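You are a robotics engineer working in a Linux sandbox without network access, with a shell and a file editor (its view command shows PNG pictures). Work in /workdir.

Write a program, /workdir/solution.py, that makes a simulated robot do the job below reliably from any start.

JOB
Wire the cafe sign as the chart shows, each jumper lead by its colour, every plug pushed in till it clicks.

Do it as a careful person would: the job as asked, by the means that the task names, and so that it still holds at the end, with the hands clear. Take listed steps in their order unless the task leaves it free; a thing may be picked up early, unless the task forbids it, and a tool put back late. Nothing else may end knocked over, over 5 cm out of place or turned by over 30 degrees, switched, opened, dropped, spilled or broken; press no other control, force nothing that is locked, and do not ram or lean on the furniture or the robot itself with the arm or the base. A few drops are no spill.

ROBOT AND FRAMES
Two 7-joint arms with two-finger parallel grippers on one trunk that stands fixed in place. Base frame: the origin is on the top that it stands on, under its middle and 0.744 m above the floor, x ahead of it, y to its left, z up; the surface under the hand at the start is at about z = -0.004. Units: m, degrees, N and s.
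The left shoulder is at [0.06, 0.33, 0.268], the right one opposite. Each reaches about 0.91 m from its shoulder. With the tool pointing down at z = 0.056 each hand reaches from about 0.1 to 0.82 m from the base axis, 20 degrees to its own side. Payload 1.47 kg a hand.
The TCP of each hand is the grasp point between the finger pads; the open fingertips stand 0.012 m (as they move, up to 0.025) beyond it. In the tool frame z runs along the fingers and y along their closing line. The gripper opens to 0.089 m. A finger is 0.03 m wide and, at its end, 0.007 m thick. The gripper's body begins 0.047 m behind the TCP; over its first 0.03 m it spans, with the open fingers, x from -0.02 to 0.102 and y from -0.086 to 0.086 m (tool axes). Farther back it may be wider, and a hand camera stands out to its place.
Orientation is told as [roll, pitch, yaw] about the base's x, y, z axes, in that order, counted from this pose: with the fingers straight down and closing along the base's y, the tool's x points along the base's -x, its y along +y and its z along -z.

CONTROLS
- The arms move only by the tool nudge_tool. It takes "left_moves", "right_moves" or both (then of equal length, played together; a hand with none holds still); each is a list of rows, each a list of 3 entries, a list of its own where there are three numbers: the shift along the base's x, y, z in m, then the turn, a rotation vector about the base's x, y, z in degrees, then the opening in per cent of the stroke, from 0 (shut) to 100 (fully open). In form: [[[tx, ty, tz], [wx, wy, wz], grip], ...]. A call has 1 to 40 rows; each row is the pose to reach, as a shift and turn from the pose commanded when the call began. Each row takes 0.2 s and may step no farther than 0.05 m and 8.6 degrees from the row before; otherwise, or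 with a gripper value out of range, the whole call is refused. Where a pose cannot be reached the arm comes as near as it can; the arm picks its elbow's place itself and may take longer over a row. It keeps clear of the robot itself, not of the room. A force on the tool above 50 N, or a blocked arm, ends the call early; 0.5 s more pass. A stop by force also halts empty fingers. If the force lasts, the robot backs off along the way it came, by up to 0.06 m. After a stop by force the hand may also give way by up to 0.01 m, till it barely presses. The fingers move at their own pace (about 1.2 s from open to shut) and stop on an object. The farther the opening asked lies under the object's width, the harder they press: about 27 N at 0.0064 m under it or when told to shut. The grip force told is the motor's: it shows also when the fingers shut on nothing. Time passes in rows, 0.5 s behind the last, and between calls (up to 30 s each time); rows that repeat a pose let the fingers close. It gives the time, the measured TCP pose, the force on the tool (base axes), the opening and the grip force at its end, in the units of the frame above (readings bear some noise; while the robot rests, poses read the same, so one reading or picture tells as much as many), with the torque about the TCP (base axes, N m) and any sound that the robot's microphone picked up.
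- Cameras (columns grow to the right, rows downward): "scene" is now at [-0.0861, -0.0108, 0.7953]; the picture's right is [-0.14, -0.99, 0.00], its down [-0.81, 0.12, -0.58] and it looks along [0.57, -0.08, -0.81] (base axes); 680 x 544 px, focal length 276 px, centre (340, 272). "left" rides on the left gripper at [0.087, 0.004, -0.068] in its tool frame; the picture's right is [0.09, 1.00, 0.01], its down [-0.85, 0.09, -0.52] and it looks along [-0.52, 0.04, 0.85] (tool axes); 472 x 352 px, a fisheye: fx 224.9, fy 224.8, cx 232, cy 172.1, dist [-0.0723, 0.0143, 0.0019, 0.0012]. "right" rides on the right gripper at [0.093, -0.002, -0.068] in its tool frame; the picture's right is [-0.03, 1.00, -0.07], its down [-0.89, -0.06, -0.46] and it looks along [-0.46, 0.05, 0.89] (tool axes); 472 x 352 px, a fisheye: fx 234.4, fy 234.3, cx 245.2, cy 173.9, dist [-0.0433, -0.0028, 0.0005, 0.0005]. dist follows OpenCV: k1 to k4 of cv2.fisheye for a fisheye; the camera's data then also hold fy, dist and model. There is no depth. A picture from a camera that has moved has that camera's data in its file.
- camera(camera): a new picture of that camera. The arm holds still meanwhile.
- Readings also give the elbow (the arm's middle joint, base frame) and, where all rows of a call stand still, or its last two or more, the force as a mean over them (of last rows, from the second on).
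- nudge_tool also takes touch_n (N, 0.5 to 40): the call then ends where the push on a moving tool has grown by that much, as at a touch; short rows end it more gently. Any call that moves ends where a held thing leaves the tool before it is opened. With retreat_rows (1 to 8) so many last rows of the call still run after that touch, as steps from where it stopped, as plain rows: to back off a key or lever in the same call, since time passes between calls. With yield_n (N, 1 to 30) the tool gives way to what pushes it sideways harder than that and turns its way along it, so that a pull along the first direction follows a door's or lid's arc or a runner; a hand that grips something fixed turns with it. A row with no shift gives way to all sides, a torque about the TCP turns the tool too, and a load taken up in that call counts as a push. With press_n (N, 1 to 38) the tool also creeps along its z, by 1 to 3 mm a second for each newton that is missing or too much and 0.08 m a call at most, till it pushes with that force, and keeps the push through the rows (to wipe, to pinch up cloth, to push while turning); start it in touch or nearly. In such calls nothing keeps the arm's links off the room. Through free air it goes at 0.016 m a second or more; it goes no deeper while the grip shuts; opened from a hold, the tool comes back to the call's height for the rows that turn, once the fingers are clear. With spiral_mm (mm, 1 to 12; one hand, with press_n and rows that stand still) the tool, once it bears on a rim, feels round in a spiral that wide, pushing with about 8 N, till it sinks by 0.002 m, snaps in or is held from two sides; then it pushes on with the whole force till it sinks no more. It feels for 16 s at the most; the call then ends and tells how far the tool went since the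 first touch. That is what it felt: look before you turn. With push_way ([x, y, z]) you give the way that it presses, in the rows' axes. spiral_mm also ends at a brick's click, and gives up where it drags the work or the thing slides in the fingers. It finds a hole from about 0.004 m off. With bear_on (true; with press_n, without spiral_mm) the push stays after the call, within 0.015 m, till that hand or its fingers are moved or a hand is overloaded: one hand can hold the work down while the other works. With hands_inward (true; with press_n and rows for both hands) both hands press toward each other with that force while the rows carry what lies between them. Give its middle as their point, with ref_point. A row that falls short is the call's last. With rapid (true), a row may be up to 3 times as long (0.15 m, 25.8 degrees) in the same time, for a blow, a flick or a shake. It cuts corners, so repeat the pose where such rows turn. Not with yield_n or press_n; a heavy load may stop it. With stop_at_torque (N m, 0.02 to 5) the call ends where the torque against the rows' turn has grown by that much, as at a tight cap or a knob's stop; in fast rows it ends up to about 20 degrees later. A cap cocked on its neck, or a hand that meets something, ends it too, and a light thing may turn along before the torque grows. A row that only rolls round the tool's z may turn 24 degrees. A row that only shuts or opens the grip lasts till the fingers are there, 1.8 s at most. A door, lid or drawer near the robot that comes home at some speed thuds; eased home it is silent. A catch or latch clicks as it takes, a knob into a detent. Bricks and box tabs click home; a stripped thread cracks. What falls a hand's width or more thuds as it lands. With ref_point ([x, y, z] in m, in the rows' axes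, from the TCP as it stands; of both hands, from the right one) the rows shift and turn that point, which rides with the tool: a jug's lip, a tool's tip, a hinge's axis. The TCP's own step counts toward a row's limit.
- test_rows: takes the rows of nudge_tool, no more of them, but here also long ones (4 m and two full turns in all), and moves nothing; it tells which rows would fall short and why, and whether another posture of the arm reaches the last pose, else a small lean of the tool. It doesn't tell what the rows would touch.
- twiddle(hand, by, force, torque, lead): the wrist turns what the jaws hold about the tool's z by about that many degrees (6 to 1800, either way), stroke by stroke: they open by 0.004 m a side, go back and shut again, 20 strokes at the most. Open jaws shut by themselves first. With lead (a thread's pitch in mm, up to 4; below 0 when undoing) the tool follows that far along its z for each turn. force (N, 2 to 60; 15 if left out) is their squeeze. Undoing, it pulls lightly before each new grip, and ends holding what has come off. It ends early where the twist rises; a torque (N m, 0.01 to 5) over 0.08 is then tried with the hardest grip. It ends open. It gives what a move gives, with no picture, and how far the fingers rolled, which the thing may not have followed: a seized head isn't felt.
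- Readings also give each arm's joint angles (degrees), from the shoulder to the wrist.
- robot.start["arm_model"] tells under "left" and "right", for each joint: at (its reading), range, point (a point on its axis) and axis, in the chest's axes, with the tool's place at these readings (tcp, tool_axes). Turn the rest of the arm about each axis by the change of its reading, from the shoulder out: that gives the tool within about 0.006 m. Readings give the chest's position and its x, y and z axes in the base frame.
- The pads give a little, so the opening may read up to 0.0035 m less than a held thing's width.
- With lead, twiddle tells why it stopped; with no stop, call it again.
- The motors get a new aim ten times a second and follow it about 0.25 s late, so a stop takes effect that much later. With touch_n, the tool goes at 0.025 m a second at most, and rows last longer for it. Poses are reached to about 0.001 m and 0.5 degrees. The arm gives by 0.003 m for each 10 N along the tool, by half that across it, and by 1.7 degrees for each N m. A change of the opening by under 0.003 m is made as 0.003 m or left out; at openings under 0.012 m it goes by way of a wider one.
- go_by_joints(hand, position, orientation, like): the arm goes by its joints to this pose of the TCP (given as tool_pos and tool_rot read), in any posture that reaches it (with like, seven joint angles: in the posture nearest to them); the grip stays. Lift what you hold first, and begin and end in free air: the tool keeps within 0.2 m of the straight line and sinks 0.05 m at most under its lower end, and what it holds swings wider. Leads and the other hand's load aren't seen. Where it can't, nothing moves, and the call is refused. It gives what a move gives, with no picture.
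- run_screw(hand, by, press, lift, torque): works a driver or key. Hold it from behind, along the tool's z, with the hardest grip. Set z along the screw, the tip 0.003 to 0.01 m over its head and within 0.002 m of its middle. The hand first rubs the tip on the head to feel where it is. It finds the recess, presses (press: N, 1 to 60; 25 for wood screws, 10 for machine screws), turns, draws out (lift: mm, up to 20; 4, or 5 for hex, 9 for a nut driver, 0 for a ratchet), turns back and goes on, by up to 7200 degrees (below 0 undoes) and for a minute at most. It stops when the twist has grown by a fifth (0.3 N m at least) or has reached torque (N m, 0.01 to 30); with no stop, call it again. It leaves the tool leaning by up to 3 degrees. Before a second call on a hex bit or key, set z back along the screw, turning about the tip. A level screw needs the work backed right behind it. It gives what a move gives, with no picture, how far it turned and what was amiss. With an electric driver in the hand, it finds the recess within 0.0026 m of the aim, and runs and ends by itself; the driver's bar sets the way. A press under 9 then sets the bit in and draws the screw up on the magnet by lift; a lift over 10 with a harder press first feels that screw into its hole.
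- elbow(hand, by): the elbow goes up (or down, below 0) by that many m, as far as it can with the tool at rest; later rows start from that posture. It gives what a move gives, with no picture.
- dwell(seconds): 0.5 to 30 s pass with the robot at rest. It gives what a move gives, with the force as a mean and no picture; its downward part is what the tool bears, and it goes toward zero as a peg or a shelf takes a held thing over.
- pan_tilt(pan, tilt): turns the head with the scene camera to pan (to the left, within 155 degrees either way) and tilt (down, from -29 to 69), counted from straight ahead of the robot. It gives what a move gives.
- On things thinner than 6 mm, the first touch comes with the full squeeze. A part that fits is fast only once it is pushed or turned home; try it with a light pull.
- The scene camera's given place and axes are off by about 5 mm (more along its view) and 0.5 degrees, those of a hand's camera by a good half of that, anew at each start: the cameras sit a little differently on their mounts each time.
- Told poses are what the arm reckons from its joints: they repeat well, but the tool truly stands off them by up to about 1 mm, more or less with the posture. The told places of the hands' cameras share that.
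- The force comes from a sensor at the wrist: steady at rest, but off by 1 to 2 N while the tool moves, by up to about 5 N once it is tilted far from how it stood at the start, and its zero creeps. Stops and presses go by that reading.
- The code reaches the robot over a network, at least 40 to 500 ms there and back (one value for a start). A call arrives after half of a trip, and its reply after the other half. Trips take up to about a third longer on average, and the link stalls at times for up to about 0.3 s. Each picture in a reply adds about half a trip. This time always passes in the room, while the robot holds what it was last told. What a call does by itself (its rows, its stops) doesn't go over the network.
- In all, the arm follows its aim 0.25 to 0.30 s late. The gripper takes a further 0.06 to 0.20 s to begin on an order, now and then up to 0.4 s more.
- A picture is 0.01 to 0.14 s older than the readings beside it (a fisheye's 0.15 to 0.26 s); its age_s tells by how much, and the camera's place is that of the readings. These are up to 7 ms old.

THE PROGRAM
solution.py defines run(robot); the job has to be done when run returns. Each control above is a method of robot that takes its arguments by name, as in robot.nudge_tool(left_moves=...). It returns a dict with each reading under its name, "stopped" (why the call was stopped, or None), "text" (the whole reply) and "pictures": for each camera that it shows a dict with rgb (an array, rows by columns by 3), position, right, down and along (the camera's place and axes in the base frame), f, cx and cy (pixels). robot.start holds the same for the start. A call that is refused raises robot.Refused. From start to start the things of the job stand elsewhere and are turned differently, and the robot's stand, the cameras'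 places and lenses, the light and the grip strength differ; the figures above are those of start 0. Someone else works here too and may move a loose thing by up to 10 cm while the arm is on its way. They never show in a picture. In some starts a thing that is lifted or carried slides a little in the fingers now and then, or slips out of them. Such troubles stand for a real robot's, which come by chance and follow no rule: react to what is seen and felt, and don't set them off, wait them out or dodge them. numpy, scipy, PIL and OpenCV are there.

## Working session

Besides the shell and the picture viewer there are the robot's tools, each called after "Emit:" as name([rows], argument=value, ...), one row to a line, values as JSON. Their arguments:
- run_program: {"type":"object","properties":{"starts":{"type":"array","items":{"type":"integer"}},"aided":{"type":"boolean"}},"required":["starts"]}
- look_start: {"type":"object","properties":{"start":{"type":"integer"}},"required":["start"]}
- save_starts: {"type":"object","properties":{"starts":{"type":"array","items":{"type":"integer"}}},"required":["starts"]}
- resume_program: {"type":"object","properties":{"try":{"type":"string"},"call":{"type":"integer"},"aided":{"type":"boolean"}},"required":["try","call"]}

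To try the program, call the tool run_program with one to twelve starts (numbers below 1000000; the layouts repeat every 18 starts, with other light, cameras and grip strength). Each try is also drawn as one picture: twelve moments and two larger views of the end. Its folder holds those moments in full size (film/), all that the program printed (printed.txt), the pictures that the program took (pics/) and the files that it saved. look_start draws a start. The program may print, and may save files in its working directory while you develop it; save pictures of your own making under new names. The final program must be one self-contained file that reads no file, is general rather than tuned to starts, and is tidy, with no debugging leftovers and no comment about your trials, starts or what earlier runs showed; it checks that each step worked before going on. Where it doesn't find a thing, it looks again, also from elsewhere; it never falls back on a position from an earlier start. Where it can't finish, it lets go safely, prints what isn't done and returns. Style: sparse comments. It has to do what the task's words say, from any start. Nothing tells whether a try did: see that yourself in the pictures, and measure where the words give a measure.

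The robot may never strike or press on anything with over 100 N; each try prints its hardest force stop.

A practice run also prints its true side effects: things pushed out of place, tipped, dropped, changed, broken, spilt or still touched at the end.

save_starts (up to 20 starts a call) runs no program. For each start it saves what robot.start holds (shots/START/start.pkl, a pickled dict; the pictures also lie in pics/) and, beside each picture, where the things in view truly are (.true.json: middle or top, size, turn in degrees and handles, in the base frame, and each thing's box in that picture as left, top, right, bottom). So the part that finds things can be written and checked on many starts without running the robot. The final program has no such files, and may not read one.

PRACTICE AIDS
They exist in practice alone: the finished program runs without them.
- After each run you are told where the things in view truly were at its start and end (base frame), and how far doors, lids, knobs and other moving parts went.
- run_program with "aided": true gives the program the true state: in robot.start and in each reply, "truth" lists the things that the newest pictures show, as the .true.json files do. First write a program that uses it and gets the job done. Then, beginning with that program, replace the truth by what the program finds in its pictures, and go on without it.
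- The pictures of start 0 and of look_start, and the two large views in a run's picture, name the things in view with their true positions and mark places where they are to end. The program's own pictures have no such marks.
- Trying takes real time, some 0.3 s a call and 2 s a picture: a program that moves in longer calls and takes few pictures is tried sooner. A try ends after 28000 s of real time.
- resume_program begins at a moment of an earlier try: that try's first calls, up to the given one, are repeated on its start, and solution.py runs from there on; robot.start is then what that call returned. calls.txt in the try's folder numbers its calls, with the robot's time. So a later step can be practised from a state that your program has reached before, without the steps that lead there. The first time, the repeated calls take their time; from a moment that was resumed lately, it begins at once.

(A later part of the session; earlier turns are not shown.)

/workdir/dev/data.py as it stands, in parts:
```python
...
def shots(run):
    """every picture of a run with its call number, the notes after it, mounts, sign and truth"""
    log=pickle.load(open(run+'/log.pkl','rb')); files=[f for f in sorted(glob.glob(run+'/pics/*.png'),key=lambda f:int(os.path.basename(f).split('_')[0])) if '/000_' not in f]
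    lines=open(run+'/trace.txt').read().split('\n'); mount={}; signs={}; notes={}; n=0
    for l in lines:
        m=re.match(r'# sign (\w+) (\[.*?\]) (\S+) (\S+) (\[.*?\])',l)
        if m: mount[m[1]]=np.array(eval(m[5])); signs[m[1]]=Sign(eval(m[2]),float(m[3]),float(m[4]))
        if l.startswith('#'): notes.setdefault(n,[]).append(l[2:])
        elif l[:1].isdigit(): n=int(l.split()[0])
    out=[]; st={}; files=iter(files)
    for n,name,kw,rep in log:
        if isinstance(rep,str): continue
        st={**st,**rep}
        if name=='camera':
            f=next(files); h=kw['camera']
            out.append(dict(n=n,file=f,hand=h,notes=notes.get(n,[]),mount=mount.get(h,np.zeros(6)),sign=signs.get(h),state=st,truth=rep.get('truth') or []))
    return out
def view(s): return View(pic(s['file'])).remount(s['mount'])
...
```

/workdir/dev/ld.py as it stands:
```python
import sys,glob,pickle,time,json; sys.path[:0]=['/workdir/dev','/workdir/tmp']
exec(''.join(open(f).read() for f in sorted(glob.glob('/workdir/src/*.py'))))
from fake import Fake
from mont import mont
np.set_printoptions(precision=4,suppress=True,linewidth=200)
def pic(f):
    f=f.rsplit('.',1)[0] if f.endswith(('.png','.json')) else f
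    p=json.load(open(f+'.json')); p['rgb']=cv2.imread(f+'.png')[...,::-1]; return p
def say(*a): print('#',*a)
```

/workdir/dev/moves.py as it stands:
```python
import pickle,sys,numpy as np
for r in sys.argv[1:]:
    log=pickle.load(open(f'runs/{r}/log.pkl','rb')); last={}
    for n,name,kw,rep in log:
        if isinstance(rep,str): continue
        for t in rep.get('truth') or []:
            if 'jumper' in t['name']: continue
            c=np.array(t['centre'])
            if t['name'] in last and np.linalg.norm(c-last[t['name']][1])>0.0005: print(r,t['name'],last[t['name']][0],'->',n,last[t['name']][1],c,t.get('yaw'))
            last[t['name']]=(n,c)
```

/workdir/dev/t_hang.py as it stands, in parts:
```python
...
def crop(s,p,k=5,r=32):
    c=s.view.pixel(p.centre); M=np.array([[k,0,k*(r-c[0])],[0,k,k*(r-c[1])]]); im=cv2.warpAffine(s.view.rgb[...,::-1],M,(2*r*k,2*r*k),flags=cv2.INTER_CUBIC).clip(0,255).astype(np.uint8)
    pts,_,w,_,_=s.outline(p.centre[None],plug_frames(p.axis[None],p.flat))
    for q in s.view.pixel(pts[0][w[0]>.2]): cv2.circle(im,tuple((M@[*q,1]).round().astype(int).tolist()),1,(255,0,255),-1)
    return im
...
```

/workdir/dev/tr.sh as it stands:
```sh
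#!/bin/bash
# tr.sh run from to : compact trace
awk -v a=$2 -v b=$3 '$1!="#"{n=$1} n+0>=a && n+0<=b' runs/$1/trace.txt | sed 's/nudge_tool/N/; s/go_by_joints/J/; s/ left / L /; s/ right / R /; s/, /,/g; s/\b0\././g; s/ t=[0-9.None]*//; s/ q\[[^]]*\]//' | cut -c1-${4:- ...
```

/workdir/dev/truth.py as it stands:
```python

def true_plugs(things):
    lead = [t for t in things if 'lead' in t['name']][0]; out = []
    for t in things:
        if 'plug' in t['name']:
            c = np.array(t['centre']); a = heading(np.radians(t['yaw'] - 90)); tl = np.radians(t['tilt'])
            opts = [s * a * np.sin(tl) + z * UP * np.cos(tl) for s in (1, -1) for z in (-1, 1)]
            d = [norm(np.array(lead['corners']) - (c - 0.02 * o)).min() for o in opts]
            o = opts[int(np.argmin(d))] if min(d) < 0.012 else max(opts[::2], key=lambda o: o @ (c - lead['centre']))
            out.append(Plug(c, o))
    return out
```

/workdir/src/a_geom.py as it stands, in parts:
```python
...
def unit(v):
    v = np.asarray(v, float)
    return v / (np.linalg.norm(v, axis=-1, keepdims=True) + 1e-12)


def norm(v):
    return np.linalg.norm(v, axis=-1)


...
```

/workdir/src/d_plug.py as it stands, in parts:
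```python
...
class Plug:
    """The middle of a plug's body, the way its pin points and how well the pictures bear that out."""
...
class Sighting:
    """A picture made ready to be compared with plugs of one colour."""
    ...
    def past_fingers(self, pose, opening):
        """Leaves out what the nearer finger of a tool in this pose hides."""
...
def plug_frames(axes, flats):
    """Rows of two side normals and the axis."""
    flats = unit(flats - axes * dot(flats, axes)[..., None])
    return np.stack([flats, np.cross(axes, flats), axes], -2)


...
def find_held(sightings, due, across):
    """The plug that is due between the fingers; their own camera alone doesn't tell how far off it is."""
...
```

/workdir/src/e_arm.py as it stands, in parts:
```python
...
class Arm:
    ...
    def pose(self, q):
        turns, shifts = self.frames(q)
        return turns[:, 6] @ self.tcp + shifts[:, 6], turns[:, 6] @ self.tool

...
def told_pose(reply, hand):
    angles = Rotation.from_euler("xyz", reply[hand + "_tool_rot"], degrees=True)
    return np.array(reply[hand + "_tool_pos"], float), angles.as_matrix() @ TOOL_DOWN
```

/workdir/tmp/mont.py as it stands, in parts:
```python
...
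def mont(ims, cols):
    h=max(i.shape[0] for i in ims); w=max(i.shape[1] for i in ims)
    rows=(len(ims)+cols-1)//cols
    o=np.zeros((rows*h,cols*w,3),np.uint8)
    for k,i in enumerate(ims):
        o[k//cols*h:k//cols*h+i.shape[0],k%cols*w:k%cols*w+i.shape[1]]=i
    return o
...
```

Emit:
run_program(starts=[0,6,13,15], aided=true)

```text
start 0: the program ran to its end; ended at 1226 s after 801 calls; force stops 0; side effects: none; picture: runs/019_start0/film.png
truly, at the start (base frame, m): red jumper lead middle [0.431, -0.412, 0.003]; red jumper plug middle [0.553, -0.383, 0.007], turned 114.0 degrees; red jumper plug middle [0.343, -0.374, 0.007], turned 13.0 degrees; yellow jumper lead middle [0.513, 0.329, 0.003]; yellow jumper plug middle [0.635, 0.301, 0.007], turned 74.0 degrees; yellow jumper plug middle [0.4, 0.375, 0.007], turned 62.0 degrees; green jumper lead middle [0.442, -0.482, 0.003]; green jumper plug middle [0.561, -0.504, 0.007], turned 71.0 degrees; green jumper plug middle [0.32, -0.467, 0.007], turned 74.0 degrees; blue jumper lead middle [0.481, 0.236, 0.003]; blue jumper plug middle [0.602, 0.267, 0.007], turned 104.0 degrees; blue jumper plug middle [0.36, 0.229, 0.007], turned 83.0 degrees; white jumper lead middle [0.42, -0.32, 0.003]; white jumper plug middle [0.547, -0.337, 0.007], turned 74.0 degrees; white jumper plug middle [0.299, -0.311, 0.007], turned 105.0 degrees; black parts tray middle [0.434, -0.399, 0.003], turned 87.0 degrees
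truly, at the end (base frame, m): red jumper lead middle [0.598, -0.123, 0.105]; red jumper plug middle [0.559, -0.18, 0.055], turned 29.0 degrees; red jumper plug middle [0.58, -0.099, 0.055], turned 4.0 degrees; yellow jumper lead middle [0.53, -0.112, 0.106]; yellow jumper plug middle [0.482, -0.173, 0.055], turned 1.0 degrees; yellow jumper plug middle [0.578, -0.055, 0.056], turned -89.0 degrees; green jumper lead middle [0.532, -0.039, 0.119]; green jumper plug middle [0.577, -0.017, 0.055], turned 74.0 degrees; green jumper plug middle [0.479, -0.087, 0.055], turned 163.0 degrees; blue jumper lead middle [0.534, 0.014, 0.114]; blue jumper plug middle [0.576, 0.021, 0.055], turned 75.0 degrees; blue jumper plug middle [0.476, -0.001, 0.055], turned 150.0 degrees; white jumper lead middle [0.516, 0.075, 0.116]; white jumper plug middle [0.474, 0.084, 0.055], turned -86.0 degrees; white jumper plug middle [0.575, 0.059, 0.055], turned -70.0 degrees; black parts tray middle [0.434, -0.399, 0.003], turned 87.0 degrees

start 6: the program ran to its end; ended at 38 s after 26 calls; force stops 0; side effects: none; picture: runs/019_start6/film.png
truly, at the start (base frame, m): red jumper lead middle [0.471, -0.278, 0.003]; red jumper plug middle [0.589, -0.236, 0.007], turned 111.0 degrees; red jumper plug middle [0.359, -0.269, 0.007], turned 57.0 degrees; yellow jumper lead middle [0.432, 0.533, 0.003]; yellow jumper plug middle [0.523, 0.484, 0.007], turned 22.0 degrees; yellow jumper plug middle [0.308, 0.526, 0.007], turned 95.0 degrees; green jumper lead middle [0.515, -0.298, 0.003]; green jumper plug middle [0.632, -0.297, 0.007], turned 75.0 degrees; green jumper plug middle [0.413, -0.365, 0.007], turned 151.0 degrees; blue jumper lead middle [0.385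, 0.431, 0.004]; blue jumper plug middle [0.508, 0.431, 0.007], turned 115.0 degrees; blue jumper plug middle [0.296, 0.504, 0.007], turned 58.0 degrees; white jumper lead middle [0.516, -0.216, 0.003]; white jumper plug middle [0.636, -0.169, 0.007], turned 127.0 degrees; white jumper plug middle [0.392, -0.237, 0.007], turned 75.0 degrees; black parts tray middle [0.502, -0.272, 0.004], turned 96.0 degrees
truly, at the end (base frame, m): red jumper lead middle [0.471, -0.278, 0.003]; red jumper plug middle [0.589, -0.236, 0.007], turned 111.0 degrees; red jumper plug middle [0.359, -0.269, 0.007], turned 57.0 degrees; yellow jumper lead middle [0.432, 0.533, 0.003]; yellow jumper plug middle [0.523, 0.484, 0.007], turned 22.0 degrees; yellow jumper plug middle [0.308, 0.526, 0.007], turned 95.0 degrees; green jumper lead middle [0.515, -0.298, 0.003]; green jumper plug middle [0.632, -0.297, 0.007], turned 75.0 degrees; green jumper plug middle [0.413, -0.365, 0.007], turned 151.0 degrees; blue jumper lead middle [0.385, 0.431, 0.004]; blue jumper plug middle [0.508, 0.431, 0.007], turned 115.0 degrees; blue jumper plug middle [0.296, 0.504, 0.007], turned 58.0 degrees; white jumper lead middle [0.516, -0.216, 0.003]; white jumper plug middle [0.636, -0.169, 0.007], turned 127.0 degrees; white jumper plug middle [0.392, -0.237, 0.007], turned 75.0 degrees; cafe sign board middle [0.439, 0.119, 0.02], turned 91.0 degrees
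an't get there")
<run_path>.Trouble: the right camera can't get there

start 13: the program ran to its end; ended at 547 s after 316 calls; force stops 0; side effects: jumper red b is still touched; picture: runs/019_start13/film.png
truly, at the start (base frame, m): red jumper lead middle [0.452, -0.31, 0.001]; red jumper plug middle [0.575, -0.326, 0.004], turned 93.0 degrees; red jumper plug middle [0.324, -0.3, 0.004], turned 86.0 degrees; yellow jumper lead middle [0.481, 0.349, 0.001]; yellow jumper plug middle [0.605, 0.373, 0.004], turned 112.0 degrees; yellow jumper plug middle [0.37, 0.379, 0.004], turned 58.0 degrees; green jumper lead middle [0.436, -0.413, 0.001]; green jumper plug middle [0.557, -0.389, 0.004], turned 127.0 degrees; green jumper plug middle [0.31, -0.409, 0.004], turned 72.0 degrees; blue jumper lead middle [0.483, 0.302, 0.001]; blue jumper plug middle [0.598, 0.259, 0.004], turned 72.0 degrees; blue jumper plug middle [0.354, 0.301, 0.004], turned 105.0 degrees; white jumper lead middle [0.423, -0.255, 0.001]; white jumper plug middle [0.535, -0.28, 0.004], turned 36.0 degrees; white jumper plug middle [0.298, -0.286, 0.004], turned 116.0 degrees; black parts tray middle [0.432, -0.331, 0.001], turned 85.0 degrees
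truly, at the end (base frame, m): red jumper lead middle [0.503, -0.08, 0.121]; red jumper plug middle [0.492, -0.11, 0.052], turned -31.0 degrees; red jumper plug middle [0.517, -0.038, 0.062], turned -30.0 degrees; yellow jumper lead middle [0.481, 0.349, 0.001]; yellow jumper plug middle [0.605, 0.373, 0.004], turned 112.0 degrees; yellow jumper plug middle [0.37, 0.379, 0.004], turned 58.0 degrees; green jumper lead middle [0.436, -0.413, 0.001]; green jumper plug middle [0.557, -0.389, 0.004], turned 127.0 degrees; green jumper plug middle [0.31, -0.409, 0.004], turned 72.0 degrees; blue jumper lead middle [0.483, 0.302, 0.001]; blue jumper plug middle [0.598, 0.259, 0.004], turned 72.0 degrees; blue jumper plug middle [0.354, 0.301, 0.004], turned 105.0 degrees; white jumper lead middle [0.423, -0.255, 0.001]; white jumper plug middle [0.535, -0.28, 0.004], turned 36.0 degrees; white jumper plug middle [0.298, -0.286, 0.004], turned 116.0 degrees; cafe sign board middle [0.454, 0.027, 0.016], turned 86.0 degrees
4, in wire
    raise Trouble("no click")
<run_path>.Trouble: no click

start 15: the program ran to its end; ended at 127 s after 71 calls; force stops 0; side effects: jumper red b is still touched; picture: runs/019_start15/film.png
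truly, at the start (base frame, m): red jumper lead middle [0.435, -0.444, -0.002]; red jumper plug middle [0.559, -0.456, 0.002], turned 90.0 degrees; red jumper plug middle [0.346, -0.38, 0.002], turned 28.0 degrees; yellow jumper lead middle [0.433, 0.357, -0.002]; yellow jumper plug middle [0.555, 0.336, 0.002], turned 71.0 degrees; yellow jumper plug middle [0.311, 0.324, 0.002], turned 126.0 degrees; green jumper lead middle [0.439, -0.482, -0.002]; green jumper plug middle [0.566, -0.496, 0.002], turned 86.0 degrees; green jumper plug middle [0.339, -0.429, 0.002], turned 28.0 degrees; blue jumper lead middle [0.47, 0.274, -0.002]; blue jumper plug middle [0.592, 0.261, 0.002], turned 65.0 degrees; blue jumper plug middle [0.343, 0.269, 0.002], turned 81.0 degrees; white jumper lead middle [0.46, -0.346, -0.002]; white jumper plug middle [0.58, -0.378, 0.002], turned 73.0 degrees; white jumper plug middle [0.354, -0.292, 0.002], turned 52.0 degrees; cafe sign board middle [0.502, -0.031, 0.014], turned 86.0 degrees
truly, at the end (base frame, m): red jumper lead middle [0.465, -0.476, 0.243]; red jumper plug middle [0.446, -0.485, 0.114], turned 19.0 degrees; red jumper plug middle [0.451, -0.417, 0.331], turned 29.0 degrees; yellow jumper lead middle [0.433, 0.357, -0.002]; yellow jumper plug middle [0.555, 0.336, 0.002], turned 71.0 degrees; yellow jumper plug middle [0.311, 0.324, 0.002], turned 126.0 degrees; green jumper lead middle [0.439, -0.483, -0.002]; green jumper plug middle [0.567, -0.496, 0.002], turned 87.0 degrees; green jumper plug middle [0.339, -0.429, 0.002], turned 27.0 degrees; blue jumper lead middle [0.47, 0.274, -0.002]; blue jumper plug middle [0.592, 0.261, 0.002], turned 65.0 degrees; blue jumper plug middle [0.343, 0.269, 0.002], turned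 81.0 degrees; white jumper lead middle [0.46, -0.346, -0.002]; white jumper plug middle [0.58, -0.378, 0.002], turned 73.0 degrees; white jumper plug middle [0.354, -0.292, 0.002], turned 52.0 degrees; black parts tray middle [0.454, -0.404, -0.002], turned 80.0 degrees
nds no free way")
<run_path>.Trouble: the right arm finds no free way
```

```bash
cd /workdir && python3 dev/rep.py runs/019_start{0,13}; python3 dev/moves.py 019_start0 019_start13
```

```text
== runs/019_start0
red@55 hover [-2.9 -0.8 -0.3]T90 HANG[-0.6 -0.5 -0.2]T15 t15 s0.96 HANG[0.4 0.9 -0.2]T16 t17 s0.82 heldl[-0.1 0.2 0.3]T1t1 heldr[-0.4 0.4 -0.2]T1t0 {N 14N[0.7 -0.2 -0.5]} {s 18N[-0.7 0.5 -8.4]} FOLLOW 0.713699996471405 0.0034 heldl[1.5 1.6 0.5]T1t2 {N 15N[1.6 2.4 -3.2]} {N 15N[0.2 -0.8 1.0]} {s 15N[1.4 2.3 -7.8]}
yellow@186 hover [2.9 -0.6 -0.4]T90 REFUSED HANG[-2.7 0.4 0.2]T2 t3 s0.78 HANG[-0.4 -0.3 -0.4]T14 t13 s0.77 heldl[-0.3 -1.0 -0.5]T1t1 heldr[0.5 0.5 -0.4]T1t1 {s 12N[1.0 0.7 -8.5]} heldl[-0.1 -1.3 -0.2]T2t1 {s 9N[0.4 -0.7 -7.5]}
green@279 hover [3.1 -0.2 -0.4]T90 HANG[-0.3 -1.2 0.4]T5 t1 s0.76 HANG[-0.7 0.5 0.2]T14 t14 s0.79 heldl[-0.6 -0.3 0.7]T5t0 heldr[-0.4 0.4 0.1]T0t0 {s 8N[-0.9 0.4 -7.5]} heldl[-0.6 0.0 0.6]T4t0 {N 15N[-0.7 -0.5 -3.2]} {N 15N[0.4 0.3 -0.7]} {N 16N[-0.7 -0.7 -3.4]} {N 15N[-0.3 -2.5 -0.1]} {N 14N[0.8 1.8 0.4]} {N 12N[1.4 -1.3 -0.4]} heldl[0.3 -0.2 0.8]T5t1 {N 14N[0.2 -0.6 -3.3]} {N 16N[-0.0 -0.7 -3.0]} {N 11N[0.5 2.5 0.9]} {N 15N[0.2 -0.7 -3.5]} {N 16N[1.6 0.2 -0.4]} {N 15N[-0.0 -0.6 -3.3]} FOLLOW 0.701200008392334 0.003 heldl[-0.2 0.9 1.1]T5t0 {N 16N[0.0 -0.3 -2.8]} {N 14N[0.3 -0.5 -3.0]} {s 17N[-0.4 0.2 -7.4]}
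blue@547 hover [-1.0 -0.8 -0.6]T90 HANG[0.5 -0.4 0.3]T7 t8 s0.79 TWIRL HANG[-0.3 -0.3 0.8]T17 t16 s0.81 heldl[-0.3 0.4 0.7]T1t2 heldr[-0.2 0.4 0.4]T0t0 {s 11N[-0.1 0.5 -7.9]} heldl[0.3 -0.3 0.3]T1t3 {N 13N[-0.4 -0.1 0.0]} {s 13N[0.3 2.2 -8.0]}
white@655 hover [0.2 0.5 0.2]T90 TWIRL HANG[1.9 2.0 2.8]T20 t35 s0.50 HANG[0.0 -0.9 -0.4]T20 t20 s0.59 HANG[0.0 0.4 0.2]T11 t10 s0.66 heldl[-0.2 -0.7 -0.6]T1t2 heldr[-1.0 0.4 0.1]T1t2 {N 12N[0.1 0.8 -1.6]} {N 16N[1.7 -0.9 -0.3]} {s 13N[-1.0 0.6 -8.1]} heldl[0.3 -0.6 -1.1]T0t1 {s 10N[-0.3 0.2 -9.0]}
== runs/019_start13
red@55 hover [0.9 -0.5 0.5]T90 HANG[1.1 0.8 1.2]T6 t7 s0.82 HANG[0.5 -1.4 -0.2]T18 t19 s0.82 heldl[0.7 0.9 0.8]T3t2 heldr[0.3 -0.3 0.4]T1t2 {s 14N[-0.3 -0.2 -7.3]} heldl[0.7 0.5 0.9]T4t1 {N 13N[0.6 -0.2 -1.1]} {N 15N[-0.4 0.1 -3.4]} {N 17N[-0.2 -0.1 -3.7]} {N 14N[-0.2 0.1 -4.0]} {N 15N[1.0 0.4 -1.2]} {N 15N[-0.2 -0.0 -4.1]} heldl[1.3 1.3 0.4]T3t1 {N 13N[0.6 -0.3 -1.6]} {N 14N[-0.5 -0.4 -2.7]} {N 14N[-0.6 -0.2 -3.6]} {N 15N[-0.6 -0.1 -3.9]} {N 16N[-4.0 -0.8 -0.0]} {N 16N[-0.4 -0.1 -4.4]} heldl[0.3 1.2 0.6]T4t1 {N 16N[0.2 -0.1 -0.9]} {N 16N[-0.4 -1.0 -1.1]} {N 16N[0.9 2.4 -0.0]} {N 14N[-0.7 -0.2 -3.2]} {N 16N[0.5 -1.0 -0.9]} {N 14N[-2.1 -2.9 -0.0]} !!316 <run_path>.Trouble: no click
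019_start0 cafe sign board 135 -> 136 [ 0.506 -0.046  0.019] [ 0.508 -0.044  0.019] 91.0
019_start0 cafe sign board 422 -> 423 [ 0.508 -0.044  0.019] [ 0.508 -0.045  0.019] 91.0
019_start0 cafe sign board 474 -> 475 [ 0.508 -0.045  0.019] [ 0.508 -0.044  0.019] 91.0
019_start0 cafe sign board 493 -> 494 [ 0.508 -0.044  0.019] [ 0.508 -0.045  0.019] 91.0
019_start0 cafe sign board 500 -> 501 [ 0.508 -0.045  0.019] [ 0.507 -0.043  0.019] 92.0
019_start0 cafe sign board 531 -> 532 [ 0.507 -0.043  0.019] [ 0.506 -0.043  0.019] 92.0
019_start13 cafe sign board 191 -> 192 [0.455 0.027 0.016] [0.454 0.027 0.016] 86.0
```

```bash
cd /workdir && dev/tr.sh 019_start0 133 137 150; echo; dev/tr.sh 019_start0 498 502 150; cat > dev/t_held.py <<'E'
exec(open('/workdir/dev/t_hang.py').read().split("if __name__")[0])
def arrays(s): return [np.array(eval(x)) for x in re.findall(r'\[[-0-9., e]+\]',s)]
ims=[]
for run in sys.argv[1:]:
    S=shots(run)
    for k,s in enumerate(S):
        for note in s['notes']:
          if note.startswith('held'):
            _,c,h=note.split()[:3]; A=arrays(note); pose=told_pose(s['state'],h); due=Plug(A[2],A[3]); op=s['state'][h+'_opening']
            if (run,c,h) in globals().setdefault('done',set()): continue
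            done.add((run,c,h))
            sg=[Sighting(view(S[k-1]),c),Sighting(view(s),c).past_fingers(pose,op)]
            t=min([t for t in S[k-1]['truth'] if t['name']==c+' jumper plug'],key=lambda t:norm(t['centre']-due.centre))
            F=plug_frames(due.axis,pose[1][:,1]); p=find_held(sg,due,pose[1][:,1])
            print(run[-7:],c,h[0],op,'true',(1000*F@(t['centre']-due.centre)).round(1),t['tilt'],'fit',(1000*F@(p.centre-due.centre)).round(1),np.degrees(F[:2]@p.axis).round(),f'{p.score:.2f}',f'{abs(F[0]@unit(due.centre-sg[1].view.eye)):.2f}')
            ims+=[crop(x,p,4,32) for x in sg]
cv2.imwrite('tmp/a.png',mont(ims,6))
E
python3 dev/t_held.py runs/019_start{0,13}
```

```text
133 N R  [.5584,-.1898,.076] [.1,-38.5,119.8] F[-.7,.6,-.1] op .0273 g0.2 | [.555,-.184,.054]y30t1 [.579,-.086,.128]y0t1
134 N R  [.5841,-.2342,.2242] [.4,-38.0,119.6] F[-.8,.6,-.1] op .0273 g0.0 | [.555,-.184,.054]y30t1 [.579,-.086,.128]y0t1
135 N L  [.5776,-.0757,.1506] [.9,-39.4,-90.4] F[-1.2,.6,-.3] op .0124 g26.9 | [.555,-.184,.054]y30t1 [.578,-.084,.128]y0t1
136 N R  [.6542,-.092,.1887] [.7,-37.8,120.2] F[-8.1,-6.1,-7.1] op .0292 g4.9 | [.56,-.181,.055]y31t5 [.579,-.085,.128]y0t1
137 camera L 

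498 N L  [.5804,-.0128,.0814] [.9,-39.2,-105.5] F[1.1,2.7,17.8] op .0124 g27.0 | [.579,-.021,.059]y75t5 [.481,-.088,.055]y163t1
# push None load 15.1 force [-.6,-.1,15.1]
499 N L  [.5808,-.0133,.0814] [-.1,-38.7,-104.8] F[2.6,2.2,1.7] op .0124 g26.5 | [.579,-.021,.059]y75t5 [.481,-.088,.055]y163t1
# peck FLASHER 2 False [-.4,-2.7,-3.3] [-.5,-.9,-.9] [-.0,-.6,-3.3]
500 N L  [.5806,-.0133,.0815] [.0,-38.5,-104.8] F[6.0,.1,-5.1] op .0124 g27.1 | [.579,-.021,.059]y75t5 [.481,-.088,.055]y163t1
501 N L  [.5839,.0039,.1523] [-1.4,-39.1,-104.5] F[-1.2,1.4,.0] op .0124 g27.0 | [.582,-.004,.13]y75t5 [.479,-.088,.055]y164t1
502 N R  [.521,-.0549,.1969] [.3,-38.1,-15.2] F[.0,.0,.8] op .0273 g0.1 | [.581,-.004,.13]y74t5 [.479,-.087,.055]y164t1Traceback (most recent call last):
  File "/workdir/dev/t_held.py", line 17, in <module>
    cv2.imwrite('tmp/a.png',mont(ims,6))
                            ~~~~^^^^^^^
  File "/workdir/tmp/mont.py", line 3, in mont
    h=max(i.shape[0] for i in ims); w=max(i.shape[1] for i in ims)
ValueError: max() iterable argument is empty
```

View /workdir/tmp/a.png

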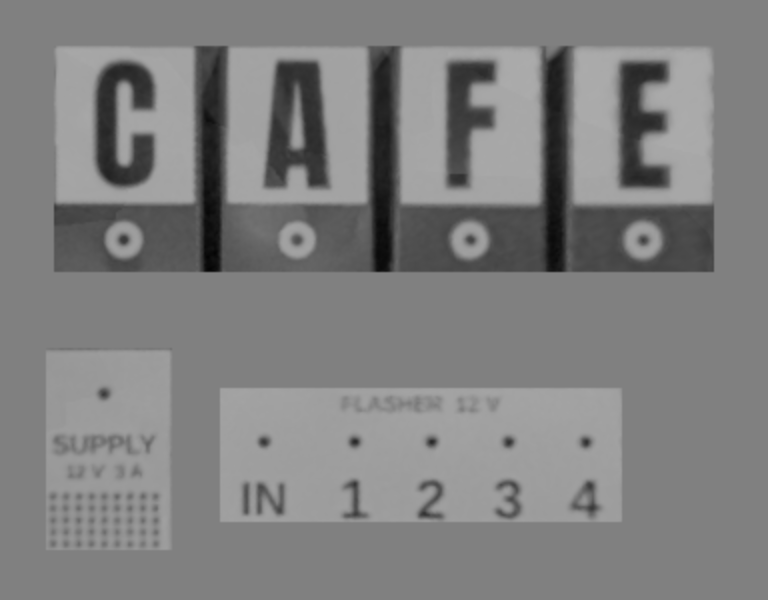

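```bash
cd /workdir && sed -i "s/notes=notes.get(n,\[\])/notes=notes.get(n,[]),later=notes.get(n+1,[])/" dev/data.py && sed -i "s/for note in s\['notes'\]:/for note in s['later']:/" dev/t_held.py && python3 dev/t_held.py runs/019_start{0,13}
```

```text
_start0 red l 0.0124 true [-0.   0.2  0.7] 1 fit [-0.  -0.4  0.3] [-1. -1.] 0.61 0.74
_start0 red r 0.0124 true [-0.  -0.6 -0.7] 1 fit [ 0.1  0.2 -0.5] [0. 0.] 0.62 0.84
_start0 yellow l 0.0124 true [ 0.5 -0.1 -0.6] 1 fit [ 0.3  0.8 -0.2] [-0.  1.] 0.47 0.87
_start0 yellow r 0.0124 true [-0.1  2.6  0. ] 1 fit [0.4 2.8 0.5] [ 1. -1.] 0.56 0.85
_start0 green l 0.0124 true [ 0.1 -1.2  0.5] 5 fit [-0.3 -0.9 -0.4] [-0. -0.] 0.47 0.87
_start0 green r 0.0124 true [-0.1  0.4  0.1] 0 fit [ 0.1 -0.2  0.3] [0. 0.] 0.51 0.85
_start0 blue l 0.0124 true [0.4 1.3 1.6] 1 fit [-0.   0.8  0.6] [ 0. -2.] 0.48 0.85
_start0 blue r 0.0124 true [ 0.1  0.2 -0.8] 0 fit [ 0.4 -0.4 -1.2] [-1. -0.] 0.51 0.82
_start0 white l 0.0175 true [ 0.5 -0.1  0. ] 1 fit [0.8 0.3 0.5] [-0.  2.] 0.51 0.87
_start0 white r 0.0173 true [0.1 0.4 0.3] 1 fit [-0.  -0.8  0.2] [0. 2.] 0.37 0.84
start13 red l 0.012 true [ 0.2  1.3 -0. ] 3 fit [ 0.3  0.6 -0.5] [-0.  0.] 0.61 0.94
start13 red r 0.0168 true [0.2 1.1 0.3] 1 fit [ 0.   0.6 -0.3] [-1. -2.] 0.67 0.35
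```

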